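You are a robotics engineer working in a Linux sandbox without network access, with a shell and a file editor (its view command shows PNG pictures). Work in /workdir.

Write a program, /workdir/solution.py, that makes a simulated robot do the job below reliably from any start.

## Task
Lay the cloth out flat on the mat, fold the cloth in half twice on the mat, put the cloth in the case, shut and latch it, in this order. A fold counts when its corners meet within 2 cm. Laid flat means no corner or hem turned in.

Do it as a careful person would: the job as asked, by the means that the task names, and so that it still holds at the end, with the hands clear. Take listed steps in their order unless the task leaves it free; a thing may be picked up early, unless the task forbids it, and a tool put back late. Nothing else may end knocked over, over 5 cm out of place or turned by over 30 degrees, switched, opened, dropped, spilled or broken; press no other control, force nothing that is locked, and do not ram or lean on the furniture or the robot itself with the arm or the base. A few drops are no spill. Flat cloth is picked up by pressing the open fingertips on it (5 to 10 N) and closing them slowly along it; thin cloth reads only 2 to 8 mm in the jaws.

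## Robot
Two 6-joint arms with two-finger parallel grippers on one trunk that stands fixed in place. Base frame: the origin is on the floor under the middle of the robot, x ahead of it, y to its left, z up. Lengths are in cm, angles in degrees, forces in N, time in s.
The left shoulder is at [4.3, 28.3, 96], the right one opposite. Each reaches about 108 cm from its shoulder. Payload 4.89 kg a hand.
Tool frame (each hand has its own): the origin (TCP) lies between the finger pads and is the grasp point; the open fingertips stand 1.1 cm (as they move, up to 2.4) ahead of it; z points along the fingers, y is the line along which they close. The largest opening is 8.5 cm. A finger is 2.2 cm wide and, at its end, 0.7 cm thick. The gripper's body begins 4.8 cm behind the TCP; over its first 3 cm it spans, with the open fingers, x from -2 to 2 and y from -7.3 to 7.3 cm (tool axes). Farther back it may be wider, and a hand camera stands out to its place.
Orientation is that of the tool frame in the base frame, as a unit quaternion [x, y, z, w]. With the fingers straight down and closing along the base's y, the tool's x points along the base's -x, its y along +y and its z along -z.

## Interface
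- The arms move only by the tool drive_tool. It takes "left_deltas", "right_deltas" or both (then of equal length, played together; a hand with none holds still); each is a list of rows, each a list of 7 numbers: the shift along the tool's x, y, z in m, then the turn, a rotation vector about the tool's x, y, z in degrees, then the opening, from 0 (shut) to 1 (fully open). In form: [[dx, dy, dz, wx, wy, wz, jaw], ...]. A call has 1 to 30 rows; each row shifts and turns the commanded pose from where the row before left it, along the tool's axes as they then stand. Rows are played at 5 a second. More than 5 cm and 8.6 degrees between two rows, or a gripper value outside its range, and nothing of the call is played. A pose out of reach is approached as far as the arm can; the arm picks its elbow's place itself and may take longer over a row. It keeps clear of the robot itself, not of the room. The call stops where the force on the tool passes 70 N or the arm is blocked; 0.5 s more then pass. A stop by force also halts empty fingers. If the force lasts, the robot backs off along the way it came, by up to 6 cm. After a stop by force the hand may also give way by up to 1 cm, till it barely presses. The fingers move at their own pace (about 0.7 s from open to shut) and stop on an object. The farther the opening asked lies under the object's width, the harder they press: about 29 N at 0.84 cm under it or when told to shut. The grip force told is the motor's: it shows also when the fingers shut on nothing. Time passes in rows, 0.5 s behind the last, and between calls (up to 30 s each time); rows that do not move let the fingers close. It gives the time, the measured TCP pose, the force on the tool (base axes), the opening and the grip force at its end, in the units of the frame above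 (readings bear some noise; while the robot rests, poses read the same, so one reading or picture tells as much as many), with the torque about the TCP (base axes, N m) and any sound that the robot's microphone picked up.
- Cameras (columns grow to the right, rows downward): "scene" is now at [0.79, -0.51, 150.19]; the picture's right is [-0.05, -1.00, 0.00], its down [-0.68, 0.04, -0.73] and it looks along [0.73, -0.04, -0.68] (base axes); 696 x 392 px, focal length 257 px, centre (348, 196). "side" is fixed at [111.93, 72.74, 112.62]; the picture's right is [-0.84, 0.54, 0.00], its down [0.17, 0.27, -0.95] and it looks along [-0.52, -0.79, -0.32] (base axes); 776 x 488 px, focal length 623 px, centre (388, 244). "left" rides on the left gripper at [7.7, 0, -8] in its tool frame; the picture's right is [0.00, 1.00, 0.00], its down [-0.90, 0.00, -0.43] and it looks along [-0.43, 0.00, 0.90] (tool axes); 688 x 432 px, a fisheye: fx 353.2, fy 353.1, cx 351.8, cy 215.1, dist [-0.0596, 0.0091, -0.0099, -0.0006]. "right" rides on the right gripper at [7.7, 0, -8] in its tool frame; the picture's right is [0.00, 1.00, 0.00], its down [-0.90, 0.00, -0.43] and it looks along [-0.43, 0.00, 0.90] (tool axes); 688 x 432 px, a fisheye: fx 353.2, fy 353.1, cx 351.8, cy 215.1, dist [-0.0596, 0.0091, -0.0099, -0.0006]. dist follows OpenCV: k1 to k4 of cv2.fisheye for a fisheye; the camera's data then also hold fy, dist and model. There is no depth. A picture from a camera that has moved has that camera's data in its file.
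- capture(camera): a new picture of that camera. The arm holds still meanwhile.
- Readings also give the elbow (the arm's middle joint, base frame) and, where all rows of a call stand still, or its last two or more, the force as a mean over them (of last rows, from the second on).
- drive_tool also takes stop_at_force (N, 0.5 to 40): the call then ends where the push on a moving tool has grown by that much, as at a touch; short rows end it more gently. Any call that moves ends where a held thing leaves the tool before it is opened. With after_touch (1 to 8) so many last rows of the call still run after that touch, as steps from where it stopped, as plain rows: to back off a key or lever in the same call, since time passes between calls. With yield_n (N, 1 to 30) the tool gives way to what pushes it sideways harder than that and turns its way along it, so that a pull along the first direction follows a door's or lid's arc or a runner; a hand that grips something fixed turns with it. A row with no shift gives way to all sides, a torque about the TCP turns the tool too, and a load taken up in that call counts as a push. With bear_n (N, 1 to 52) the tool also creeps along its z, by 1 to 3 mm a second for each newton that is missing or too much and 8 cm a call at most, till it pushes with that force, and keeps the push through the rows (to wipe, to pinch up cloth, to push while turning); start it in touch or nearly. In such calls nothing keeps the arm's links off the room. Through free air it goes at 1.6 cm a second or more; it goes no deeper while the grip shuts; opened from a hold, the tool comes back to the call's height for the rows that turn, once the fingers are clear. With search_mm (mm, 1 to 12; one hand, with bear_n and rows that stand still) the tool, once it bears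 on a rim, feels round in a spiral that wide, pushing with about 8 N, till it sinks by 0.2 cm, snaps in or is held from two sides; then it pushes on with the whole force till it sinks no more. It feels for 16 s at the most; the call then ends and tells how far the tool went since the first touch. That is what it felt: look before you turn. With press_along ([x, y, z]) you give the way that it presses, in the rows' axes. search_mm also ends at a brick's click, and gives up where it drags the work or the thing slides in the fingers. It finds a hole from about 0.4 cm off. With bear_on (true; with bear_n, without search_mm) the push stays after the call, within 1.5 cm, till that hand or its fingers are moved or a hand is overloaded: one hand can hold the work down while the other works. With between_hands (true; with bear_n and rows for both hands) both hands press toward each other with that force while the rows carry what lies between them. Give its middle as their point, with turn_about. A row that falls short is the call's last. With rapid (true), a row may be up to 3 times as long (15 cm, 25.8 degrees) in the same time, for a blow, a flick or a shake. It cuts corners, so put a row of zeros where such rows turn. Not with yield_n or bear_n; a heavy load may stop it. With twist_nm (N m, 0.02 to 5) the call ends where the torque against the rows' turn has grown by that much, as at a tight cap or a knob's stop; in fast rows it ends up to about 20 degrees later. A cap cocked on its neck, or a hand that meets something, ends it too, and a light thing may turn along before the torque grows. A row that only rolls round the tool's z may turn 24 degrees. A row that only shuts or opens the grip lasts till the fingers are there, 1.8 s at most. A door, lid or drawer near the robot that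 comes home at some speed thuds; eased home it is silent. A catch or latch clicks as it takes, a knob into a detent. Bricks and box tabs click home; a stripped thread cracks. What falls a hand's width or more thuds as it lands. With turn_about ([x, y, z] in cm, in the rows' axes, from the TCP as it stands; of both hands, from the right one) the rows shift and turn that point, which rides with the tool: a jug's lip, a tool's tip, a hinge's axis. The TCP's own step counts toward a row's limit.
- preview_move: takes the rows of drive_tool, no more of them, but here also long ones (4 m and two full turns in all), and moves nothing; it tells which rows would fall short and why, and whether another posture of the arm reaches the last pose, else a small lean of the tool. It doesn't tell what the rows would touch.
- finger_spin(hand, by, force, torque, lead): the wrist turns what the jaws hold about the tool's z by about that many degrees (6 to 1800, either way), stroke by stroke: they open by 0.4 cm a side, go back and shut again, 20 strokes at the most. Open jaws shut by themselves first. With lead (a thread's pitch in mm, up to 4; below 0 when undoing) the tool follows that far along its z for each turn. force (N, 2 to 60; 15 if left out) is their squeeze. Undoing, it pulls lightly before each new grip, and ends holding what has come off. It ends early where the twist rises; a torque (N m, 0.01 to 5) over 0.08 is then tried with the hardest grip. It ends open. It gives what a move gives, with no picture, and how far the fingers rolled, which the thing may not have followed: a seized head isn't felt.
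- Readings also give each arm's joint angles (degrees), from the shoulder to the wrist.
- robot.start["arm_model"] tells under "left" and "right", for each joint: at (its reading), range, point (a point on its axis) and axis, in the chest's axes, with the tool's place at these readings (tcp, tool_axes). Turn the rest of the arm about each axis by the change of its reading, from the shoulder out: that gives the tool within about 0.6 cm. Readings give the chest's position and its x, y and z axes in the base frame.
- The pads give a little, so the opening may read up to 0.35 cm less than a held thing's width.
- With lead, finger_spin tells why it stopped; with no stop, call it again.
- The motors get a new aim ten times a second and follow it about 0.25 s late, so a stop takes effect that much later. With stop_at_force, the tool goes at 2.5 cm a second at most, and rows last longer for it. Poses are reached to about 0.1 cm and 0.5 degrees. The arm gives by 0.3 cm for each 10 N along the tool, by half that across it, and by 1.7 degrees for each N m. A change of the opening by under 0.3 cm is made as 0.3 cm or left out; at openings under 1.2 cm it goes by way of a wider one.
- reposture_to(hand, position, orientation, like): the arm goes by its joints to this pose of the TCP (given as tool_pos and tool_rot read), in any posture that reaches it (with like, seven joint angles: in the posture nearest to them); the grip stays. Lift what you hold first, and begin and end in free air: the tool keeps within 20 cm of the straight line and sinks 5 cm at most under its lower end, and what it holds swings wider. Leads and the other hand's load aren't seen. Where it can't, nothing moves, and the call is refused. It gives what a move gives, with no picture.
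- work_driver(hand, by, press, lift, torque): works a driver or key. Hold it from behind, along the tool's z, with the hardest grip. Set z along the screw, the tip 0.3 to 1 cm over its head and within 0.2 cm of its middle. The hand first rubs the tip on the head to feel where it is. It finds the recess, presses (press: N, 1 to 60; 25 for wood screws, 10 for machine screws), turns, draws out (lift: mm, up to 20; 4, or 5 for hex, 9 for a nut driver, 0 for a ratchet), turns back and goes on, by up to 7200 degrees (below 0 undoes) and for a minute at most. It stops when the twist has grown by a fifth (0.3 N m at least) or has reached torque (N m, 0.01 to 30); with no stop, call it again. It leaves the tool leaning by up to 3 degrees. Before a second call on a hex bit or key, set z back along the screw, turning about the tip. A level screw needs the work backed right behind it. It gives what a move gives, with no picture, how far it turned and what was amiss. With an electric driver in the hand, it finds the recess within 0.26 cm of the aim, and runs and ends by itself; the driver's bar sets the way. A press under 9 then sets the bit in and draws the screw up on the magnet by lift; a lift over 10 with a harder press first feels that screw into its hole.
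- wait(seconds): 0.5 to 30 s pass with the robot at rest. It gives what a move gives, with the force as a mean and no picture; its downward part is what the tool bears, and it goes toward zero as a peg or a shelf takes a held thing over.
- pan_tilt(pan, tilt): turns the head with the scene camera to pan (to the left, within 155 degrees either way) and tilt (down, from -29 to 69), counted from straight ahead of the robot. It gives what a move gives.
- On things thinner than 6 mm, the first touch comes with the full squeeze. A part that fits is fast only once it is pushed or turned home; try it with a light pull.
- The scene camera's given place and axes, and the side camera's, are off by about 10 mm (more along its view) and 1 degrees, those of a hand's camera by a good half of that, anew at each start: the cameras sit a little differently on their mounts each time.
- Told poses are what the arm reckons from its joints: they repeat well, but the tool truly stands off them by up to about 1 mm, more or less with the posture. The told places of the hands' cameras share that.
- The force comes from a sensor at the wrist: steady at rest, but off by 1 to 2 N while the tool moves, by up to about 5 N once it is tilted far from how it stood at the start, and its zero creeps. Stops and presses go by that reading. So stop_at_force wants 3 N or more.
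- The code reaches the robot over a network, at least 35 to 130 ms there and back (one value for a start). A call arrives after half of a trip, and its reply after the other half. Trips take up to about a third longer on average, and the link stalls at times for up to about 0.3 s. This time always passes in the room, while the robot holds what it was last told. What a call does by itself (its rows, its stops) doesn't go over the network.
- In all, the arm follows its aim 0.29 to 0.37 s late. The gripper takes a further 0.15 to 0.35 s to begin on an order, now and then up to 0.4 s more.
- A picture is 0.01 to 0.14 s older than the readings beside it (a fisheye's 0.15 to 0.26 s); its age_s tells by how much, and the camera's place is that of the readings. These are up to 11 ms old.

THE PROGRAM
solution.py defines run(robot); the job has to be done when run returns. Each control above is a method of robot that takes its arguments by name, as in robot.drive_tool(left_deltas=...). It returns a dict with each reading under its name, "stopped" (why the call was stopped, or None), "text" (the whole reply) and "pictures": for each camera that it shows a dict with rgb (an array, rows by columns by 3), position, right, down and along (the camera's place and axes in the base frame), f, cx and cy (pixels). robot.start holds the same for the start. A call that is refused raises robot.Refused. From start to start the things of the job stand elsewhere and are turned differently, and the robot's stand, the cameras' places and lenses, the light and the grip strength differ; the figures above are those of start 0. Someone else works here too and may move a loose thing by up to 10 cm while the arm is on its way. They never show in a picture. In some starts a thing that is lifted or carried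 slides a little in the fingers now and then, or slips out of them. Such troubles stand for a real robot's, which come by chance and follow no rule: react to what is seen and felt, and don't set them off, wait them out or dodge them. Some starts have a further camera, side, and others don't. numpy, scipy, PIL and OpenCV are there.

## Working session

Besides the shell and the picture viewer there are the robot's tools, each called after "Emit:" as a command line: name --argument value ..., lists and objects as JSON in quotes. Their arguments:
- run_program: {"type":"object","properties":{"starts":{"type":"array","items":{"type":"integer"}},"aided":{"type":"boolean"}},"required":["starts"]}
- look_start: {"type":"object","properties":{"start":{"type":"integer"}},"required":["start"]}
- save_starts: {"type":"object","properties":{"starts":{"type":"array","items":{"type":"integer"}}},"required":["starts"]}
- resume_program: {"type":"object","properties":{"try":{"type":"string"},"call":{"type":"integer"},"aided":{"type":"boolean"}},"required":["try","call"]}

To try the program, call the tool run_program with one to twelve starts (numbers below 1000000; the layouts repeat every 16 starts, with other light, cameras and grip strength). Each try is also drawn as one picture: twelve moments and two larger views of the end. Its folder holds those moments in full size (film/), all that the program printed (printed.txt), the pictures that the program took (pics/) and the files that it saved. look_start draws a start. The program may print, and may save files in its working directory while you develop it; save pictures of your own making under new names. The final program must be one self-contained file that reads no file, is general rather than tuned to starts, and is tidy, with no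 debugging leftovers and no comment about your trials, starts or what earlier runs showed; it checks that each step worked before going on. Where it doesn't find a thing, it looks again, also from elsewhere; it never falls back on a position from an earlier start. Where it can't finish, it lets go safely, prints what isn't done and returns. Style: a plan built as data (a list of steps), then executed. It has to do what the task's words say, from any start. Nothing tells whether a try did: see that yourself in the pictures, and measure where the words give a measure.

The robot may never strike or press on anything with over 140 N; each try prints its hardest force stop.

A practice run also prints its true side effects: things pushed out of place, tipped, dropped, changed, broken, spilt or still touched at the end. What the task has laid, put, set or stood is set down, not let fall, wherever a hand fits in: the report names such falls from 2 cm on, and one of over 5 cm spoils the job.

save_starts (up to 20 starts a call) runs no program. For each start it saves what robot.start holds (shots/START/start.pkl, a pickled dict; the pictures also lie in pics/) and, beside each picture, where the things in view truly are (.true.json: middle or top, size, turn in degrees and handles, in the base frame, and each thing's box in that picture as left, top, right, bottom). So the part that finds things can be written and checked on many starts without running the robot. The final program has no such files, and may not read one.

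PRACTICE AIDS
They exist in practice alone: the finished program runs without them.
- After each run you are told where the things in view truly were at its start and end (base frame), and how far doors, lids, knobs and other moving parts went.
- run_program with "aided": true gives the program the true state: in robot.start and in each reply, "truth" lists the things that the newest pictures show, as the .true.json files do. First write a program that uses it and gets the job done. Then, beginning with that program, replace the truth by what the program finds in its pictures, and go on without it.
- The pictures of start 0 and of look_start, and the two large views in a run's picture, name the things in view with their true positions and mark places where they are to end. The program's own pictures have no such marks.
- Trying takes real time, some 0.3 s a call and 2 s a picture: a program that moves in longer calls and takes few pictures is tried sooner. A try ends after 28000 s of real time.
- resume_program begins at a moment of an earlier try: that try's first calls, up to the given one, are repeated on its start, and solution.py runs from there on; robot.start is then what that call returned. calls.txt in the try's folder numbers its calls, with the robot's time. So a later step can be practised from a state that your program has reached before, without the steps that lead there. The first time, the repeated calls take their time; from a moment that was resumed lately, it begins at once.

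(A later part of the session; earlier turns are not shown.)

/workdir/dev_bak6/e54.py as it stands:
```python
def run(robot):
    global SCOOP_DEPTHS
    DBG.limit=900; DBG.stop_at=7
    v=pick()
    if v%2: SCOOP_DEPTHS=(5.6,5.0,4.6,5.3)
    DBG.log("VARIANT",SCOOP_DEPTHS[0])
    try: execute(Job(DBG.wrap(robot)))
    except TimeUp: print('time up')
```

```bash
cd /workdir; cat dev/p7_spread.py dev/p9_case.py; cat dev/e54.py
```

```text
# ---------------------------------------------------------------- laying the cloth out

MARGIN = 2.0                   # from the mat's near edge to the laid cloth


def near_line(job):
    return MARGIN - job.mat.size[0] / 2


def trail_out(job):
    """Hang the cloth from the left hand and trail it toward the left; give its shape and far tip."""
    hands, mat = job.hands, job.mat
    start, end = mat.place(-7, middle_line(job) - 13), mat.place(-7, middle_line(job) + 29)
    carry(job, {"left": [at_height(hands.pose("left"), mat.z + 28), pose(start, mat.z + 37, -90)]}, 18)
    hands.wait()
    carry(job, {"left": [pose(start + (0, 4), mat.z + 31, -90), pose(end - (0, 12), mat.z + 4, -90),
                         pose(end, mat.z + 1.5, -90)]}, 13)
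    shape = look_at_cloth(job, end - (0, 27), ["right"])
    return shape, shape.contour[np.argmax(np.linalg.norm(shape.contour - end, axis=1))]


def lay_away(job, longest, drop):
    """Hang the cloth taut between both hands and trail it onto the table, away from the robot."""
    start, end, y = near_line(job) - 4.5, near_line(job) + drop, middle_line(job)
    hang_abreast(job, (start, y, drop + 2, 0), min(hand_span(job), longest - 6))
    span = pull_taut(job, longest)
    carry(job, abreast(job, [(start + 3, y, drop - 4, 0), (end - 7, y, 4, 0), (end, y, 1.5, 0)], span), 10)


def lay_toward(job):
    """Hang the cloth by the hem that is held and trail it onto the mat, toward the robot."""
    hem, side = near_line(job), job.side
    hang_abreast(job, (hem + side + 6, 0, side + 0.5, 20), hand_span(job))
    span = pull_taut(job, max(side - 2 * HEM_INSET, hand_span(job)) + 0.5)
    carry(job, abreast(job, [(hem + side + 1, 0, side - 6, 25), (hem + 10, 0, 4.5, 42), (hem + 2, 0, 1.3, 48)], span), 9)
    slip_off(job, -heading(job.mat.yaw), *HANDS)


def lay_on_mat(job):
    """Lift the cloth clear, however it is held, trail it onto the mat and let go."""
    hands, held = job.hands, job.hands.busy()
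    now = {hand: hands.pose(hand) for hand in held}
    shift = job.mat.place(-8, middle_line(job)) - np.mean([step[:2] for step in now.values()], axis=0)
    hands.go({hand: [at_height(step, job.safe_z + 4), *(
        pose(step[:2] + shift + (ahead, 0), job.mat.z + height, step[3], step[4:] / 2)
        for ahead, height in ((0, 33), (3, 22), (12, 4)))] for hand, step in now.items()})
    let_go(job, *held)
    job.rise(*held)


def fetch(job, shape):
    """Bring back a cloth that lies far to the right or in the case, by a spot that is clear of the walls."""
    walls = np.abs(outside_hull(shape.points, job.case.box_corners()[:, :2]))
    depths = cv2.distanceTransform(shape.mask.astype(np.uint8), cv2.DIST_L2, 3)[shape.mask] * shape.grid.cell
    point = shape.points[np.argmax(np.minimum(walls - 3, depths))]
    grip = Grip(job, "right", point, heading(job.case.yaw + 90), facing=wrap(job.case.yaw - 180))
    if grip.yaw is None:
        raise Trouble("the cloth is out of reach")
    job.rest("left")
    job.travel({"right": shifted(grip.stance(grip.width), z=10)}, {"right": grip.width})
    if not close_grips(job, {"right": grip}):
        raise Trouble("the fingers did not get hold of the cloth")
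    lay_on_mat(job)


def first_tip(job, shape):
    """A tip that the left hand can pinch; after a setback, another one."""
    tips = [tip for tip in shape.tips()
            if job.mat.local(tip)[0] > job.brink + 2 and pinch_at(job, "left", tip, shape.inward(tip))]
    if tips:
        return tips[job.setbacks % min(len(tips), 3)]
    return shape.contour[np.argmin(np.linalg.norm(shape.contour - job.hands.arm["left"].base[:2], axis=1))]


def open_up(job, shape):
    """From a heap to a cloth that lies open, with a free hem toward the robot.

    Trailed from any point, the cloth's far tip is a corner; trailed from that, the opposite one.
    Held at these two and trailed again, it is a triangle whose apex is a neighbour of both.
    """
    hands = job.hands
    tip = first_tip(job, shape)
    for enough in (0.87, 0.85, 0.75):
        job.rest("right")
        take_tip(job, "left", shape, tip)
        shape, tip = trail_out(job)
        DBG.log("LENGTH", round(distance(tip, hands.pose("left")[:2]), 1))  #DBG
        if distance(tip, hands.pose("left")[:2]) > enough * job.side:
            break
        let_go(job, "left")
    else:
        raise Trouble("no corner of the cloth came free")
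    take_tip(job, "right", shape, tip)
    lay_away(job, 1.3 * job.side, 0.82 * job.side)
    let_go(job, "left")
    held = hands.pose("right")[:2]
    shape = look_at_cloth(job, held + (-10, 17), ["left"])
    apex = shape.contour[np.argmin(shape.contour[:, 0])]
    if shape.area < 0.75 * job.side ** 2 and distance(apex, held) > 0.62 * job.side:
        take_tip(job, "left", shape, apex, thickest=0.275)
        lay_away(job, job.side - 2, job.side - 2)
        let_go(job, "left")
    let_go(job, "right")


def near_hem(job, shape):
    """The left and right ends of a long, straight stretch of outline that faces the robot, or None."""
    left, right = shape.corners()[[0, 3]]
    along, offsets = unit(left - right) * np.sign(left[1] - right[1]), shape.contour - right
    ways = offsets[np.abs(offsets @ across(along)) < 1.8] @ along
    if not len(ways) or not 0.75 * job.side < np.ptp(ways) < job.side + 3:
        return None
    ends = right + np.outer([ways.max(), ways.min()], along)
    DBG.log("hem?", ends.ravel(), round(distance(*ends), 1), "bulge", round(shape.gaps(np.linspace(*ends, 20)).max(), 1))  #DBG
    on_table = job.mat.local(ends)[:, 0].min() > job.brink + 0.3
    return ends if on_table and shape.gaps(np.linspace(*ends, 20)).max() < 2.5 else None


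def blunt_corners(job, shape):
    """Corners of an open cloth that are turned in a little: each one's place, way inward and depth."""
    corners = shape.corners()
    sides = side_lengths(corners)
    whole = np.abs(sides - job.side) < 1.8
    square = whole[3] and np.abs(outside_hull(shape.contour, corners)).mean() < 0.5
    return [(corner, unit(corners[index - 2] - corner), gap)
            for index, (corner, gap) in enumerate(zip(corners, shape.gaps(corners)))
            if BLUNT < gap < 3 and square and (whole.all() or index in (0, 3))]


def spread_cloth(job):
    """Lay the cloth out flat on the mat."""
    shape = current_shape(job)
    done = []
    while not lies_flat(job, shape, leniency=1 + 0.1 * max(len(done) - 5, 0)):
        if len(done) > 14:
            raise Trouble("the cloth would not lie flat")
        layings = [deed for deed in done if deed != "ironed"]
        openness = shape.area / job.side ** 2
        hem = near_hem(job, shape) if openness > (0.56 if "opened" in layings[-2:] or not done else 0.75) else None
        blunt = blunt_corners(job, shape) if openness > 0.9 else []
        tucked = done[-1:] == ["ironed"] and any(inward[0] > 0 for _, inward, _ in blunt)
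        DBG.log("CHOOSE", done, round(openness, 2), hem is not None, len(blunt))  #DBG
        if distance(shape.middle, job.case.centre) < 20 or shape.middle[1] < -32:
            fetch(job, shape)
            done.append("fetched")
        elif hem is None or (job.retries > 1 and not done):
            open_up(job, shape)
            done.append("opened")
        elif blunt and done[-1:] != ["ironed"]:
            for corner, inward, gap in blunt:
                hand = "left" if inward[1] < 0 else "right"
                job.rest(OTHER[hand])
                iron(job, {hand: (corner, inward)}, min(2 * gap + 2.5, 7))
            done.append("ironed")
        elif distance(*hem) > job.side - 2 and layings[-2:] != ["toward", "toward"] and not tucked:
            take_hem(job, shape, hem)
            lay_toward(job)
            done.append("toward")
        else:
            take_hem(job, shape, hem, HEM_INSET if distance(*hem) > job.side - 2 else min(4.0, (distance(*hem) - 16) / 2))
            lay_away(job, job.side - 2, job.side - 2)
            let_go(job, *HANDS)
            done.append("away")
        shape = look_at_cloth(job, job.mat.place(-3, middle_line(job) / 2))
    job.side, job.shape = side_lengths(shape.corners()).mean(), shape


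# ---------------------------------------------------------------- handling the case

def case_is_in_place(job):
    """Whether the right hand's camera shows the case where it was last seen."""
    view = job.eyes.look("right")[0]
    rays = case_outline(view)
    share = np.mean(np.abs(case_misfit(job.case, [(view, rays)])) < 0.8) if len(rays) > 20 else 0.0
    DBG.log("in place?", round(share, 2), len(rays))  #DBG
    if share < 0.6: DBG.save("moved", view.picture["rgb"][:, :, ::-1])  #DBG
    return share >= 0.5


def check_case_in_place(job):
    if not case_is_in_place(job):
        raise Trouble("the case has been moved")


def carrying_route(job, goal):
    """Poses of the right hand, on a side wall, that take the case from its place to a goal."""
    case, arm = job.case, job.hands.arm["right"]
    turn = wrap(goal.yaw - case.yaw)
    options = []
    for turn in (turn, turn - np.copysign(360, turn)):
        shares = np.linspace(0, 1, 3 + int(abs(turn) / 15))
        cases = [replace(case, centre=case.centre + share * (goal.centre - case.centre), yaw=case.yaw + share * turn)
                 for share in shares]
        for wall in (-1, 1):
            for front, flip in ((-1.0, 180), (1.0, 0)):
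                route = [pose(stage.place(front, wall * (CASE_HALF - 0.15)), case.z + 3.0,
                              wrap(case.yaw + flip) + share * turn) for stage, share in zip(cases, shares)]
                if arm.can_follow(route):
                    room = min(arm.clearance(shifted(step, z=up), stage.lid_surface())
                               for step, stage in zip(route, cases) for up in (0, 6, 12))
                    options.append((min(room, 3) - abs(turn) / 200, room, route))
    DBG.log("carry options", [round(o[1], 1) for o in options])  #DBG
    if not options or max(option[1] for option in options) < 0:
        return None
    return max(options, key=lambda option: option[0])[2]


def move_case(job, goal):
    """Carry the open case by a side wall, just clear of the table, and set it down at the goal."""
    hands = job.hands
    for _ in range(4):
        if distance(job.case.centre, goal.centre) < 2.5 and abs(wrap(job.case.yaw - goal.yaw)) < 12:
            return
        halfway = replace(goal, yaw=job.case.yaw + wrap(goal.yaw - job.case.yaw) / 2)
        stage, route = next(((stage, route) for stage in (goal, halfway) if (route := carrying_route(job, stage))),
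                            (None, None))
        if route is None:
            raise Trouble("the hand cannot take the case")
        job.travel({"right": shifted(route[0], z=9)}, {"right": 5.0})
        check_case_in_place(job)
        hands.go({"right": shifted(route[0], z=4)}, openings={"right": 3.0})
        if hands.touch({"right": route[0]}, 5.0):
            raise Trouble("the fingers met the case's rim")
        job.home = job.home or job.case
        hands.set_opening({"right": 0})
        hands.go({"right": shifted(route[0], z=0.9)}, 4)
        if hands.holds("right"):
            hands.go({"right": [shifted(step, z=0.9) for step in route[1:]]}, 10)
            hands.touch({"right": route[-1]}, 8.0)
            job.case = replace(job.case, centre=stage.centre, yaw=stage.yaw)
        hands.set_opening({"right": 3.0})
        find_case(job)
    raise Trouble("the case did not get to its place")


def clear_mat(job):
    """Set the case aside, its lid turned away, so that the hands have room over the mat."""
    job.rest("left")
    find_case(job)
    move_case(job, replace(job.case, centre=job.mat.place(-5, -45), yaw=job.mat.yaw + 90))


def return_case(job):
    """Put the case back where it stood."""
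    job.rest("left")
    find_case(job, free_lid=True)
    move_case(job, job.home or job.case)


LID_GAP = 2.8                  # the jaws' opening round the lid


def lid_route(case, corner, swing, flip):
    """Poses with the jaws loosely round a front corner of the lid, from open to nearly shut.

    The hand leans ever more toward the given side, so that the lid rests on the lower finger.
    """
    outward = heading(case.yaw + corner * swing)
    route = []
    for angle in np.linspace(case.lid - 3.5, 3, 12):
        lean = np.radians(np.clip(92 - angle, 0, 48))
        along = np.append(-np.sin(lean) * outward, -np.cos(lean))
        spot = case.on_lid(LID_LENGTH - 1.4, corner * (CASE_HALF - 1.4), 0, angle)
        normal = case.on_lid(0, 0, 1, angle) - case.on_lid(0, 0, 0, angle)
        closing = unit(normal - (normal @ along) * along)
        axes = np.column_stack([np.cross(flip * closing, along), flip * closing, along])
        route.append(pose_of(spot + closing * LID_GAP / 2 - TIP * along, axes))
    route = np.array(route)
    route[:, 3] = np.degrees(np.unwrap(np.radians(route[:, 3])))
    return [*route, shifted(route[-1], *(3.5 * outward))]


def shut_lid(job):
    """Tip the lid over and ease it down."""
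    hands = job.hands
    find_case(job, free_lid=True)
    if job.case.lid > 70:
        routes = (lid_route(job.case, corner, swing, flip)
                  for swing in (0, 45, 90, 120) for corner in (-1, 1) for flip in (-1, 1))
        route = next(filter(hands.arm["right"].can_follow, routes), None)
        if route is None:
            raise Trouble("the lid is out of reach")
        job.travel({"right": shifted(route[0], z=5)}, {"right": LID_GAP})
        check_case_in_place(job)
        if hands.touch({"right": route[0]}):
            raise Trouble("the fingers met the lid's edge")
        hands.go({"right": route[1:-2]}, 10)
        hands.go({"right": route[-2:]}, 3)
        DBG.log("lid sounds", hands.heard("thud"))  #DBG
        job.case = replace(job.case, lid=0.0)
        find_case(job, free_lid=True)
    if job.case.lid > 5:
        raise Trouble("the lid is not shut")
    job.case = replace(job.case, lid=0.0)


def latch_is_shut(job):
    """Whether, seen from above, the yellow latch lies flat against the case's front."""
    case = job.case
    point = case.place(LATCH_FRONT + 1)[:2]
    yaw = wrap(case.yaw - 90, 180)
    job.travel({"right": job.view_pose(point, 18, yaw)}, {"right": FULL_OPENING})
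    view = job.eyes.look("right")[0]
    grid = Grid(point, 10, 0.1)
    yellow = grid.points[largest_patch(view.from_above(grid, case.z + LATCH_HEIGHT + 1) == YELLOW)]
    if len(yellow) < 50:
        raise Trouble("the latch is not where it was")
    reach = np.percentile((yellow - case.centre) @ heading(case.yaw), 99)
    DBG.log("latch reach", round(reach, 2), DBG.truth.get("case latch", {}).get("now")); DBG.top("latch", grid, case.z + LATCH_HEIGHT + 1, [view])  #DBG
    return reach < LATCH_FRONT + LATCH_LENGTH / 2


def shut_latch(job):
    """Sweep the shut fingers up along the latch's tip until it clicks home."""
    hands, arm = job.hands, job.hands.arm["right"]
    if latch_is_shut(job):
        return
    case = job.case
    yaw = wrap(case.yaw, 180)
    start = arm.within_reach(pose(case.place(LATCH_FRONT + LATCH_LENGTH + 2.4), case.z + 0.9, yaw), heading(yaw))
    start[:2] += 2 * np.radians(start[4:])
    inward = -heading(case.yaw)
    job.travel({"right": shifted(start, *-inward, z=8)}, {"right": 0})
    check_case_in_place(job)
    hands.go({"right": [shifted(start, *-inward), start]}, 6)
    hands.trace({"right": [shifted(start, *(3.8 * inward), z=3.9)]}, 2)
    DBG.log("click", hands.heard("click"))  #DBG
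    hands.go({"right": shifted(start, z=7)}, 8)
    find_case(job)
    if not latch_is_shut(job):
        raise Trouble("the latch did not take")


# ---------------------------------------------------------------- the plan

def withdraw(job):
    job.rest(*HANDS)


PLAN = [
    # what is to be done, how, and from which step to go on after a setback
    ("find the mat", survey_mat, survey_mat),
    ("find the table's edge", survey_brink, survey_brink),
    ("make room on the mat", clear_mat, clear_mat),
    ("lay the cloth out flat", spread_cloth, spread_cloth),
    ("fold the cloth once", fold_first, spread_cloth),
    ("fold the cloth again", fold_second, spread_cloth),
    ("put the cloth in the case", stow_cloth, spread_cloth),
    ("put the case back", return_case, return_case),
    ("shut the lid", shut_lid, shut_lid),
    ("latch the lid", shut_latch, shut_lid),
    ("bring the hands clear", withdraw, withdraw),
]
MOST_SETBACKS = 12


def release_safely(job):
    """Bring the free hands clear, lay whatever is still held on the mat, and let go."""
    hands = job.hands
    for _ in range(3):
        try:
            for hand in sorted(set(HANDS) - set(hands.busy()), key=lambda hand: -hands.pose(hand)[2]):
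                job.rest(hand)
            if hands.busy():
                lay_on_mat(job)
            return
        except (Trouble, job.robot.Refused) as trouble:
            print(f"While letting go: {trouble}.")
            DBG.log("RELEASE", trouble)  #DBG


def execute(job, index=0):
    """Work through the plan; after a setback, go on from the step that mends it."""
    actions = [action for _, action, _ in PLAN]
    while index < len(PLAN):
        name, action, mending = PLAN[index]
        DBG.state(job, str(index)); DBG.log("STEP", name)  #DBG
        if DBG.stop(index): return  #DBG
        try:
            action(job)
            index, job.retries = index + 1, 0
            index = DBG.next(index)  #DBG
        except (Trouble, job.robot.Refused) as trouble:
            print(f"Setback in '{name}': {trouble}.")
            DBG.log("TROUBLE", trouble)  #DBG
            job.setbacks += 1
            job.retries += 1
            index = actions.index(mending)
            release_safely(job)
            if job.setbacks > MOST_SETBACKS:
                print("Not done: " + "; ".join(name for name, _, _ in PLAN[index:]) + ".")
                return
            if DBG.give_up(job.setbacks): return  #DBG
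    DBG.cloth("end")  #DBG
    print("The cloth is folded and in the case, which is shut and latched.")


def run(robot):
    robot = DBG.wrap(robot)  #DBG
    execute(Job(robot))
def run(robot):
    DBG.limit=1100; DBG.loop=True
    try: execute(Job(DBG.wrap(robot)))
    except TimeUp: print('time up')
```

```bash
cd /workdir; cat dev/dbg.py; cat /tmp/an10.py; python3 /tmp/an10.py 097 "released,face,half laid,laid,towed,face2,stowed"
```

```text
import os, pickle, time
np.set_printoptions(precision=2, suppress=True, linewidth=200)
class TimeUp(Exception): pass
def pick():
    for i in range(999):
        try: os.close(os.open('/tmp/lock%d'%i,os.O_CREAT|os.O_EXCL)); return i
        except FileExistsError: pass
class _Debug:
    def __init__(s): s.f=None; s.n=0; s.views=[]; s.t=0; s.truth={}; s.t0=time.time(); s.calls=0
    def log(s,*a):
        if s.f is None: s.f=open('log.txt','w')
        print('[%d %.0fs]'%(s.calls,s.t),*a,file=s.f,flush=True)
    def drive(s,h,opt):
        r=h.reading; s.t=r['time_s']
        extra=[l for l in r['text'].split('\n') if any(w in l for w in ('sound','heard','click','thud','short'))]
        s.log('  drive',opt or '',' | '.join('%s %s w%.2f F%s'%(k[0],np.round(h.pose(k),1),h.width(k),np.round(h.force(k),1)) for k in HANDS),(r['stopped'] or '')[:90],extra or '')
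    def view(s,v):
        s.log('  view',v.camera,len(s.views)); s.views.append(v)
        if len(s.views)>12: s.views[-13]=None
        pickle.dump((v.camera,v.picture,v.tool_axes,v.position,v.axes,dict(s.truth)),open('view%03d.pkl'%(len(s.views)-1),'wb')) if s.keep else None
    keep=False
    def store(s,name,job,views):
        pickle.dump(dict(views=[(v.camera,v.picture,v.tool_axes,v.position,v.axes,v.kinds) for v in views],truth=dict(s.truth),mat=dict(job.mat.__dict__),case=dict(job.case.__dict__),side=job.side,brink=job.brink),open('%s_%d.pkl'%(name,s.calls),'wb'))
    def wrap(s,robot):
        class W:
            def __getattr__(w,k):
                a=getattr(robot,k)
                if k in('start','Refused'): return a
                def f(**kw):
                    if s.t>s.limit: s.log('TIME LIMIT'); raise TimeUp()
                    r=a(**kw); s.calls+=1
                    for t in r.get('truth') or []: s.truth.setdefault(t['name'],{}).update(t)
                    return r
                return f
        for t in robot.start.get('truth') or []: s.truth.setdefault(t['name'],{}).update(t)
        return W()
    def cloth(s,tag=''):
        t=s.truth.get('cloth')
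        if t: s.log('TRUE cloth',tag,t['own_corners'],'top',t['top_z'],s.gaps())
    def gaps(s):
        t=s.truth.get('cloth')
        if not t: return ''
        K=np.array(t['own_corners']); return 'd01,12,23,30,02,13=%s open %.2f'%(np.round([distance(K[a],K[b]) for a,b in((0,1),(1,2),(2,3),(3,0),(0,2),(1,3))],1),t['lies_open'])
    def save(s,name,img):
        s.n+=1; cv2.imwrite('d%03d_%s.jpg'%(s.n,name),img); s.log('  saved d%03d_%s'%(s.n,name))
    def top(s,name,grid,z,views,marks=(),lines=()):
        ims=[]
        for v in views:
            im=v.from_above(grid,z,np.ascontiguousarray(v.picture['rgb'][:,:,::-1]))
            px=lambda p:tuple(int(round(x)) for x in ((np.asarray(p[:2])-grid.origin)/grid.cell)[::-1])
            for l in lines: cv2.polylines(im,[np.array([px(p) for p in l])],True,(255,255,255),1)
            t=s.truth.get('cloth')
            if t:
                for p in t['own_corners']: cv2.circle(im,px(p),4,(0,255,0),1)
            for p in marks: cv2.drawMarker(im,px(p),(0,0,255),cv2.MARKER_CROSS,9,1)
            ims.append(im[::-1,::-1])
        s.save(name,np.hstack(ims))
    stop_at=99; most=99; limit=1e9
    loop=False
    def next(s,i): return 3 if s.loop and i==7 else i
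    def stop(s,i): return i>=s.stop_at
    def give_up(s,n): return n>=s.most
    def photo(s,job,cam=None):
        if cam: im=job.robot.capture(camera=cam)['pictures'][cam]['rgb'][60:,100:600,::-1]
        else:
            try:
                p=job.robot.capture(camera='side')['pictures']['side']; v=View('side',p); c=np.array(s.truth['cloth']['centre']) if 'cloth' in s.truth else np.append(job.mat.centre,80)
                x,y=np.clip(v.pixels(c).astype(int),(130,130),(640,355)); im=p['rgb'][y-130:y+130,x-130:x+130,::-1]
            except Exception: im=job.robot.capture(camera='scene')['pictures']['scene']['rgb'][20:320,190:500,::-1]
        s.save('photo',np.ascontiguousarray(im))
    def state(s,job,name):
        d={k:v for k,v in job.__dict__.items() if k not in('robot','hands','eyes','shape')}
        for k in('mat','case','home'):
            if d.get(k) is not None: d[k]=dict(d[k].__dict__)
        pickle.dump(dict(d=d,cast=job.eyes.cast,error=job.eyes.error,model=job.robot.start['arm_model'],opening=job.hands.opening,empty=job.hands.empty,calls=s.calls),open('state_%s_%d.pkl'%(name,s.calls),'wb'))
    def load(s,robot,path):
        st=pickle.load(open(path,'rb')); robot.start['arm_model']=st['model']; s.calls=st['calls']
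        if 'left_tool_pos' not in robot.start: robot.start.update(robot.wait(seconds=.5))
        job=Job(robot); job.__dict__.update(st['d'])
        for k,c in(('mat',Mat),('case',Case),('home',Case)):
            if st['d'].get(k) is not None: setattr(job,k,c(**st['d'][k]))
        job.eyes.cast,job.eyes.error=st['cast'],st['error']; job.hands.opening=st['opening']; job.hands.empty=st['empty']
        return job
DBG=_Debug()


# ply offsets through the folds: per stage: held-end pair diff, free-end pair diff, held mean - free mean
import re,sys,glob,numpy as np
from ast import literal_eval as L
np.set_printoptions(precision=1,suppress=True,floatmode='fixed',sign=' ')
want=sys.argv[2].split(',')
for w in want:
  print('--',w)
  for d in sorted(glob.glob('runs/'+sys.argv[1]+'_*')):
    H=None;seen=set()
    for l in open(d+'/log.txt'):
        m=re.search(r'TRUE cloth (.*?) (\[\[.*?\]\])',l)
        if not m: continue
        K=np.array(L(m[2])); t=m[1]
        if t=='pinched':
            left=np.argsort(-K[:,1])[:2]; right=np.argsort(-K[:,1])[2:]
            H=left[np.argsort(K[left,0])]; F=right[np.argsort(K[right,0])]; seen=set()   # first: near (lower ply of strip)
        if H is None: continue
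        k=t
        while k in seen: k+='2'
        seen.add(k)
        if k==w:
            mx=max(np.linalg.norm(a-b) for a in K for b in K)
            c=K[H].mean(0)-K[F].mean(0)
            print(d[-2:],'held',K[H[1]]-K[H[0]],'free',K[F[1]]-K[F[0]],('held-free %s max %.1f'%(c,mx)) if mx<9 else '')
-- released
65 held [ 1.5  0.7 -1.2] free [ 0.2  0.3  0.0] 
66 held [-0.3 -0.1 -1.5] free [-0.5  0.5  0.0] 
66 held [ 0.8  0.2 -1.6] free [-1.7  1.9  0.0] 
67 held [ 0.5  0.9  0.2] free [ 0.9  0.8 -0.3] 
68 held [ 0.2  0.7  0.1] free [ 0.3  0.1  0.0] 
69 held [ 0.9  1.6 -0.9] free [-0.3  0.4 -0.4] 
70 held [-1.9  0.3 -0.8] free [-2.1 -3.8 -0.1] 
73 held [ 0.1  0.8 -0.2] free [ 0.3  0.3 -0.3] 
74 held [ 0.9  0.7 -0.2] free [ 0.4  0.2  0.0] 
74 held [-0.4  0.8 -0.2] free [-0.6  0.2  0.0] 
78 held [ 0.0  0.0 -1.0] free [-0.3 -0.2  0.0] 
78 held [ 0.8  0.5 -0.3] free [-0.1  0.0 -0.1] 
79 held [ 0.1  0.7 -0.1] free [ 0.0 -0.1 -0.1] 
-- face
65 held [ 1.8  0.9 -0.9] free [ 0.4  0.3  0.0] 
66 held [-1.3 -0.5  0.6] free [-0.4  0.5  0.0] 
66 held [ 0.5  0.1 -0.3] free [-1.3  2.0  0.0] 
67 held [ 0.7  0.8 -0.4] free [ 1.0  0.8 -0.3] 
68 held [ 0.4  0.7 -0.2] free [ 0.4  0.1 -0.1] 
69 held [ 27.4   0.0   0.2] free [26.8 -1.8 -0.9] 
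69 held [27.2 -0.3  0.8] free [26.8 -1.0 -1.1] 
69 held [27.3 -0.6  0.7] free [27.0 -1.0 -1.1] 
69 held [ 0.3  1.8 -2.1] free [ 0.1  0.6 -0.5] 
70 held [-1.9  0.4  0.8] free [-2.1 -3.8 -0.1] 
73 held [ 0.0  0.8  0.0] free [ 0.3  0.3 -0.3] 
74 held [ 0.3  0.7 -0.2] free [ 0.5  0.1  0.0] 
74 held [-0.1  0.6  0.0] free [-0.4  0.5  0.0] 
76 held [27.6  0.2 -0.5] free [ 26.5   0.3   1.2] 
76 held [27.6  0.5 -0.7] free [ 26.4   0.9   1.3] 
78 held [ 0.8 -0.8 -0.5] free [-0.2 -0.2  0.0] 
78 held [ 1.1  0.4 -2.4] free [ 0.0  0.1 -0.1] 
79 held [ 0.3  0.6 -0.2] free [ 0.3  0.0 -0.1] 
-- half laid
65 held [ 0.2  0.9 -1.8] free [-0.1  0.3  0.0] 
66 held [-0.3 -0.5  1.6] free [ 0.5  0.4  0.6] 
66 held [ 0.0  0.0 -0.3] free [ 1.2  2.3  0.6] 
67 held [ 0.1  0.8 -0.5] free [-0.8  0.8  0.2] 
68 held [ 0.0  0.7 -0.3] free [-0.3  0.1  0.0] 
69 held [ 0.2  1.0 -1.8] free [-1.5  3.3  0.0] 
70 held [-0.4  0.5  2.2] free [ 2.2 -3.6  0.0] 
73 held [-0.1  0.7  0.2] free [ 0.0 -0.2  0.4] 
74 held [-0.1  0.7 -0.2] free [-0.4  0.2  0.1] 
74 held [-0.1  0.6  0.3] free [ 0.8  0.4  0.5] 
78 held [ 0.0 -0.8 -0.7] free [ 0.3 -0.3  0.0] 
78 held [ 0.3  0.3 -2.0] free [ 0.4 -0.2  0.0] 
79 held [-0.1  0.6 -0.1] free [-0.1 -0.2  0.1] 
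-- laid
65 held [ 1.1  1.1 -1.2] free [-0.1  0.2  0.0] held-free [-0.1  0.8  0.7] max 2.0
66 held [-1.7 -0.4 -0.6] free [-0.6  0.4  0.2] held-free [-0.0  0.3  0.7] max 1.8
66 held [ 0.3  0.1 -0.6] free [ 1.6  2.1 -0.1] held-free [-1.2 -0.7  0.2] max 2.8
67 held [ 0.2  0.7  0.0] free [-1.0  0.7  0.1] held-free [-0.8  0.5  0.2] max 1.7
68 held [ 0.2  0.6 -0.1] free [-0.3  0.1  0.0] held-free [-0.9  0.3  0.2] max 1.1
69 held [ 1.5  1.2 -0.3] free [-3.6  3.5  0.0] held-free [-1.0  0.8  0.4] max 5.0
70 held [-2.4  0.4  0.0] free [ 2.2 -3.6  0.0] held-free [ 0.6 -0.9  0.1] max 4.2
73 held [-0.1  0.5  0.0] free [-0.8  0.0  0.0] held-free [-0.9  1.1  0.4] max 2.0
74 held [ 0.2  0.5  0.1] free [-0.5  0.3  0.0] held-free [-1.0  1.2  0.0] max 1.9
74 held [-0.3  0.6  0.0] free [ 0.2  0.3  0.1] held-free [-1.1  0.2  0.2] max 1.4
78 held [-0.1  0.1 -0.1] free [-0.1 -0.2  0.1] held-free [ 0.3 -0.0  0.2] max 0.5
79 held [-0.1  0.6 -0.1] free [-0.1 -0.2  0.1] held-free [-0.2  0.3  0.3] max 0.8
-- towed
65 held [-1.0  0.6 -1.5] free [-0.3 -0.1  0.0] held-free [-0.9  0.2  0.9] max 1.9
66 held [ 0.0  0.0 -0.6] free [-1.9  1.8 -0.1] held-free [ 0.4 -1.1  0.2] max 2.6
68 held [-0.4  0.1 -0.1] free [-0.2 -0.1  0.0] held-free [-0.5 -0.6  0.2] max 1.0
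78 held [ 0.2 -0.8 -0.1] free [-0.3  0.2  0.1] held-free [-0.5  0.7  0.2] max 1.5
79 held [-0.5 -0.1 -0.1] free [ 0.1 -0.1  0.1] held-free [-0.4  0.1  0.3] max 0.7
-- face2
65 held [-0.2  0.7 -1.6] free [-0.3 -0.1  0.0] held-free [-1.4  0.1  0.9] max 2.2
66 held [-25.2  -0.5  -0.5] free [-27.1   0.6   1.1] 
66 held [ 0.0 -0.1 -0.6] free [-1.9  1.8 -0.1] held-free [ 0.5 -1.0  0.4] max 2.6
68 held [-0.4  0.0 -0.1] free [-0.2 -0.2  0.0] held-free [-0.7 -0.5  0.2] max 1.2
69 held [27.5 -0.5  0.6] free [26.7 -1.5 -1.0] 
69 held [ 1.8  0.9 -0.9] free [ 0.4  0.8 -0.4] 
70 held [-2.0  0.5  0.8] free [-2.1 -3.8 -0.1] 
73 held [  0.1 -26.7   0.0] free [  9.1 -19.4   0.6] 
74 held [  0.9 -26.3   0.9] free [  0.8 -25.5  -0.4] 
78 held [ 0.2 -0.8 -0.1] free [-0.2  0.1  0.1] held-free [-0.7  0.8  0.2] max 1.5
78 held [ 1.9  0.3 -1.0] free [ 0.0  0.0 -0.1] 
79 held [-0.4 -0.2  0.0] free [ 0.1 -0.1  0.1] held-free [-0.5  0.1  0.2] max 0.7
-- stowed
65 held [-0.9 -1.4  0.7] free [-0.8  1.2  0.9] held-free [-2.2  1.4 -0.5] max 3.5
68 held [-0.2 -0.3  0.1] free [-0.4  0.6  0.0] held-free [-0.8  1.1 -0.2] max 1.8
78 held [-0.6  1.4  0.1] free [ 0.1  0.1 -0.8] 
79 held [-0.2 -0.1  0.1] free [-0.3  1.2 -0.3] held-free [-1.2  0.8 -0.2] max 2.0
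```

```bash
cd /workdir; python3 /tmp/an5.py 097
```

```text
65 
   @128 lay the cloth out flat: <0.25> f? | l2/45:.2 <0.37> L24.0 r0/45:.2 S24.7 <0.40> !!a hand did not get through (fell short)!! 
   @252 lay the cloth out flat: <0.23> f? | l0/45:.25 <0.32> L24.9 r2/45:.2 S27.7 !!the cloth slipped out of the fingers!! 
   @360 lay the cloth out flat: <0.25> f? | l1/45:.95 l1/0:.4 l1/-45:.28 <0.35> L24.9 r2/45:.0* r2/0:.25 S25.3 <0.42> l3/45:.2 S19.4 <0.60> f? | FACE[0.15, 0.2] S23.1 <0.97> f? | FACE[0.15, 0.2] S23.1 <0.97> f? | FACE[0.15, 0.2] S23.9 <0.99> f? | <0.98> f? | FACE[0.15, 0.15] S24.3 <0.99> f? 
   @816 fold the cloth once: l3/45:.25(13) 
   @873 fold the cloth again: FACE[0.25, 0.25] <0.26> 
   @924 put the cloth in the case: r3/45:.15(17) FACE[0.25] !!the cloth has come unfolded in the case!! 
   @1021 lay the cloth out flat: <0.27> f? | r3/45:.2(8) <0.25> f? | l3/45:.28
66 
   @133 lay the cloth out flat: <0.25> f? | l2/45:.39 l2/0:.33 l2/-45:.27(5) <0.43> L26.3 r0/45:.21 S29.7 <0.39> l1/45:.27 S19.0 <0.74> f? | FACE[0.15, 0.15] S20.5 <1.00> f? | <1.00> f? | FACE[0.15, 0.15] S25.0 <1.00> f? 
   @462 fold the cloth once: l3/45:.21(14) 
   @516 fold the cloth again: FACE[0.21, 0.24] <0.27> !!the corners do not meet on the mat!! 
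   @575 lay the cloth out flat: f? | l3/45:.15 <0.57> L28.6 r1/45:.24 S28.0 <0.42> l0/45:.27 S19.6 <0.59> f? | l2/45:.21 <0.39> L22.0 l1/45:.27(5) <0.43> L24.5 r3/45:.15 S28.2 <0.51> l0/45:.21 S19.1 <0.95> f? | FACE[0.15, 0.15] S23.8 <0.98> f? 
   @927 fold the cloth once: l1/45:.21(14) 
   @980 fold the cloth again: FACE[0.21, 0.21] <0.27> 
   @1031 put the cloth in the case: r3/45:.15(15) FACE[0.24]
67 
   @126 lay the cloth out flat: <0.32> f? | l2/45:.2 <0.36> L31.7 r0/45:.13* r3/0:.17 S35.0 <0.65> l3/45:.36 l3/0:.0* l3/-45:.23 S25.0 <0.73> f? | FACE[0.17, 0.17] S23.9 <0.99> f? | FACE[0.17, 0.17] S23.7 <0.99> f? 
   @464 fold the cloth once: l2/-45:.2(14) 
   @518 fold the cloth again: FACE[0.2, 0.2] <0.27> !!the corners do not meet on the mat!! 
   @577 lay the cloth out flat: f? | l1/45:.79(12) l1/0:.33(11) l1/-45:.2(9) <0.39> L23.1 l0/45:.0* l0/0:.2 <0.39> L26.0 r2/45:.17 S28.1 <0.44> l1/45:.0* l1/0:.13* l1/-45:.0* l1/45:.03* !!the fingers did not get hold of the cloth!! 
   @889 lay the cloth out flat: <0.26> f? | l1/45:.17 <0.37> L21.2 l2/45:.13* l2/0:.17 <0.31> L24.9 r0/45:.26 S22.2 <0.28> <0.30> f? | l0/45:.07* l0/0:.23
68 
   @128 lay the cloth out flat: <0.25> f? | l2/45:.2 <0.44> L32.7 r0/45:.2 S32.9 <0.44> l1/45:.17 S21.8 <0.83> f? | FACE[0.17, 0.17] S24.1 <0.98> f? 
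   @315 fold the cloth once: l1/45:.2(14) 
   @374 fold the cloth again: FACE[0.2, 0.2] <0.26> 
   @425 put the cloth in the case: r3/45:.17(18) FACE[0.25] !!the cloth has come unfolded in the case!! 
   @518 lay the cloth out flat: <0.28> f? | r3/45:.17(9) <0.30> f? | l1/45:.45(6) l1/0:.64(7) l1/-45:.28(5) <0.21> L10.3 l0/45:.36 l1/0:.31 l0/-45:.32 <0.32> L28.9 r2/45:.2 S31.7 <0.38> l1/45:.2 S19.3 <0.72> f? | FACE[0.2, 0.17] S23.9 <0.94> f? | FACE[0.2, 0.17] S23.5 <0.93> f? | FACE[0.2, 0.17] S24.4 <0.95> f? | FACE[0.17, 0.17] S23.5 <0.98> f? 
   @1076 fold the cloth once: l0/45:.2(13)
69 
   @128 lay the cloth out flat: <0.30> f? | l2/45:.19 <0.34> L24.6 r0/45:.19 S25.4 <0.42> l3/45:.19 S22.4 <0.65> f? | FACE[0.15, 0.19] S23.0 <0.98> f? | <1.00> f? | FACE[0.15, 0.15] S24.3 <1.00> f? 
   @421 fold the cloth once: l2/45:.19(14) !!the fingers did not take the cloth by its ver!! 
   @464 lay the cloth out flat: <0.88> f? | FACE[0.15, 0.15] S23.5 <0.97> f? | FACE[0.15, 0.15] S23.5 <0.99> f? 
   @596 fold the cloth once: l3/45:.23(14) !!the fingers did not take the cloth by its ver!! 
   @640 lay the cloth out flat: <0.88> f? | FACE[0.19, 0.15] S23.8 <0.99> f? 
   @724 fold the cloth once: l3/45:.19(14) !!the fingers did not take the cloth by its ver!! 
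   @775 lay the cloth out flat: <0.89> f? | FACE[0.15, 0.15] S23.9 <1.00> f? 
   @844 fold the cloth once: l2/45:.19(14) 
   @902 fold the cloth again: FACE[0.23, 0.15] FACE[0.23, 0.19] <0.28> !!the corners do not meet on the mat!! 
   @969 lay the cloth out flat: f? | l1/45:.15(11) <0.38> L25.6 r3/45:.15 S24.8 <0.53> <0.56> f? | l2/45:.0*
70 
   @127 lay the cloth out flat: <0.36> f? | l0/45:.31 l1/0:.17 <0.32> L16.8 l2/45:.07* l2/0:.17 <0.47> L33.4 r0/45:.17 S34.9 <0.51> l1/45:.24 S22.2 <0.78> f? | FACE[0.17, 0.17] S23.3 <0.97> f? | FACE[0.17, 0.17] S23.1 <1.00> f? | FACE[0.17, 0.17] S24.2 <1.00> f? 
   @589 fold the cloth once: l2/45:.19(14) 
   @647 fold the cloth again: FACE[0.24, 0.17] FACE[0.19, 0.19] <0.27> !!the corners do not meet on the mat!! 
   @716 lay the cloth out flat: f? | l3/45:.24(10) <0.27> L13.7 l0/45:.24(8) <0.33> L21.8 l2/45:.17 <0.51> L33.0 r1/45:.19 S33.1 <0.49> l2/45:.19 S19.3 <0.85> f? | FACE[0.17, 0.17] S23.7 <0.98> f? | <1.00> f? 
   @1017 fold the cloth once: l3/45:.19(14) !!a hand did not get through (stopped in row 9 !! 
   @1056 lay the cloth out flat: <0.29> f? | l2/45:.31
71 
   @131 lay the cloth out flat: <0.27> f? | l2/45:.2 <0.33> L17.7 l1/45:.33 l1/0:.17 <0.55> L29.8 r3/45:.26 S29.0 <0.47> !!a hand did not get through (fell short)!! 
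   @317 lay the cloth out flat: <0.21> f? | l1/45:.23 <0.35> L19.2 l2/45:.26 <0.40> L18.9 l0/45:.36 l1/0:.2 <0.45> L22.6 r3/45:.2 S26.9 <0.45> <0.47> f? | l0/45:.33(6) l0/0:.26(5) <0.39> L26.5 r2/45:.0* r2/0:.23 S28.5 <0.48> l3/45:.36 l1/0:.07* l3/-45:.23 S22.5 <0.77> f? | FACE[0.17, 0.17] !!a hand did not get through (fell short)!! 
   @831 lay the cloth out flat: !!a hand did not get through (stopped in row 17!! 
   @848 lay the cloth out flat: <0.28> f? | l1/45:.33 l1/0:.23 <0.26> L22.5 l0/45:.23 <0.46> L26.6 r2/45:.2 S29.5 <0.56> l1/45:.26 S21.4 <0.75> f? |
73 
   @130 lay the cloth out flat: <0.24> f? | l2/45:.23 <0.34> L19.5 l0/45:.23 <0.36> L27.5 r2/45:.2 S26.3 <0.45> l1/45:.2 S16.3 <0.67> f? | l1/45:.47 l1/0:.2 <0.30> L21.6 l3/45:.2 <0.40> L27.0 r1/45:.2 S27.5 <0.41> l0/45:.2 S18.7 <0.83> f? | FACE[0.16, 0.16] S23.1 <0.97> f? | FACE[0.16, 0.16] S23.1 <0.99> f? | FACE[0.16, 0.16] S24.2 <1.00> f? 
   @733 fold the cloth once: l3/45:.2(14) 
   @788 fold the cloth again: FACE[0.2, 0.2] <0.27> !!the corners do not meet on the mat!! 
   @850 lay the cloth out flat: f? | l3/45:.2(10) <0.43> L30.2 r0/45:.12* r0/0:.16 S30.5 <0.58> l1/45:.2 S18.5 <0.90> f? | <0.91> f? | FACE[0.16, 0.16] S23.8 <0.98> f? 
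   @1088 fold the cloth once:
74 
   @129 lay the cloth out flat: <0.25> f? | l3/45:.25 <0.21> L13.1 l2/45:.19 <0.45> L33.1 r2/45:.19 S33.8 <0.35> l3/45:.28 l3/0:.0* l3/-45:.25 S21.0 <0.76> f? | FACE[0.15, 0.15] S23.5 <0.99> f? 
   @453 fold the cloth once: l0/-45:.19(13) 
   @514 fold the cloth again: FACE[0.25, 0.25] <0.28> !!the corners do not meet on the mat!! 
   @574 lay the cloth out flat: f? | l1/45:.25(10) <0.35> L25.8 r2/45:.19 S22.9 <0.55> l3/45:.19 !!a hand did not get through (stopped in row 15!! 
   @680 lay the cloth out flat: <0.24> f? | l3/45:.19 <0.46> L30.9 r1/45:.25 S33.0 <0.41> l2/45:.12* l2/0:.15 S24.8 <0.95> f? | FACE[0.15, 0.15] S23.9 <0.97> f? | FACE[0.15, 0.15] S24.2 <0.99> f? 
   @952 fold the cloth once: l0/0:.19(14) 
   @1012 fold the cloth again: FACE[0.25, 0.25] <0.27> 
   @1063 put the cloth in the case: r1/0:.15(18)
76 
   @126 lay the cloth out flat: <0.34> f? | l3/45:.27 <0.43> L27.7 r1/45:.21 S28.3 <0.46> l0/45:.21 S16.6 <0.45> f? | l1/45:.33 l1/0:.39 l1/-45:.0* l1/45:.21 <0.51> L31.6 r3/45:.21 S30.3 <0.38> l0/45:.24 S19.5 <0.65> f? | FACE[0.21, 0.15] S16.9 <0.87> f? | <0.88> f? | FACE[0.21, 0.15] S19.0 <0.98> f? | <1.00> f? | FACE[0.15, 0.15] S24.6 <1.00> f? | <0.99> f? | FACE[0.15, 0.21] S24.4 <1.00> f? | <1.00> f? | FACE[0.15, 0.21] S24.2 <1.00> f? 
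   @861 fold the cloth once: l0/45:.21(14) !!the fingers did not take the cloth by its ver!! 
   @911 lay the cloth out flat: <0.90> f? | FACE[0.15, 0.21] S24.3 <1.00> f? 
   @965 fold the cloth once: l0/45:.24(14) !!the fingers did not take the cloth by its ver!! 
   @1016 lay the cloth out flat: <0.90> f? | FACE[0.21, 0.21] S24.0 <1.00> f? 
   @1069 fold the cloth once: l0/45:.21(14)
78 
   @121 lay the cloth out flat: <0.25> f? | l2/45:.2 <0.38> L26.0 r0/45:.2 S29.6 <0.45> l3/45:.43 l3/0:.2 S22.7 <0.74> f? | FACE[0.16, 0.16] S23.1 <0.98> f? | FACE[0.2, 0.16] S23.5 <0.99> f? | FACE[0.16, 0.16] S24.5 <1.00> f? 
   @492 fold the cloth once: l2/0:.2(14) 
   @544 fold the cloth again: FACE[0.23, 0.23] <0.27> 
   @593 put the cloth in the case: r2/0:.23(17) FACE[0.23] !!the cloth does not lie in the case!! 
   @687 lay the cloth out flat: <0.31> f? | r3/0:.16(8) <0.19> f? | l0/45:.52(7) l0/0:.23(5) <0.15> L8.5 l3/45:.29(5) <0.30> L17.1 l2/45:.2 <0.32> L24.2 r1/45:.16 S22.6 <0.80> <0.79> f? | FACE[0.16, 0.16] S23.3 <0.99> f? 
   @994 fold the cloth once: l2/45:.2(13) 
   @1050 fold the cloth again: FACE[0.2, 0.16] FACE[0.2, 0.29]
79 
   @129 lay the cloth out flat: <0.26> f? | l0/45:.15 <0.55> L34.9 r2/45:.19 S34.7 <0.49> l1/45:.19 S20.4 <0.83> f? | FACE[0.15, 0.15] S24.0 <1.00> f? 
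   @332 fold the cloth once: l3/45:.19(14) 
   @389 fold the cloth again: FACE[0.19, 0.19] <0.26> 
   @440 put the cloth in the case: r3/45:.15(18) FACE[0.23] 
   @527 lay the cloth out flat: <0.28> f? | r3/45:.19(9) <0.35> f? | l1/45:.27 <0.39> L27.3 r3/45:.08* r3/0:.08* r3/-45:.15 S29.6 <0.40> l2/45:.27 S24.2 <0.43> f? | l1/45:.27 <0.37> L25.7 r3/45:.15 S29.3 <0.48> l0/45:.0* l0/0:.19 S23.2 <0.81> f? | FACE[0.15, 0.15] S24.0 <0.98> f? | <0.98> f? | FACE[0.15, 0.91] !!the fingers did not get hold of the hem!! 
   @1096 lay the cloth out flat:
parity 0 turn 0 10 miss 0 thick 1
parity 0 turn 45 54 miss 11 thick 6
parity 1 turn 0 15 miss 5 thick 3
parity 1 turn 45 53 miss 5 thick 8
```

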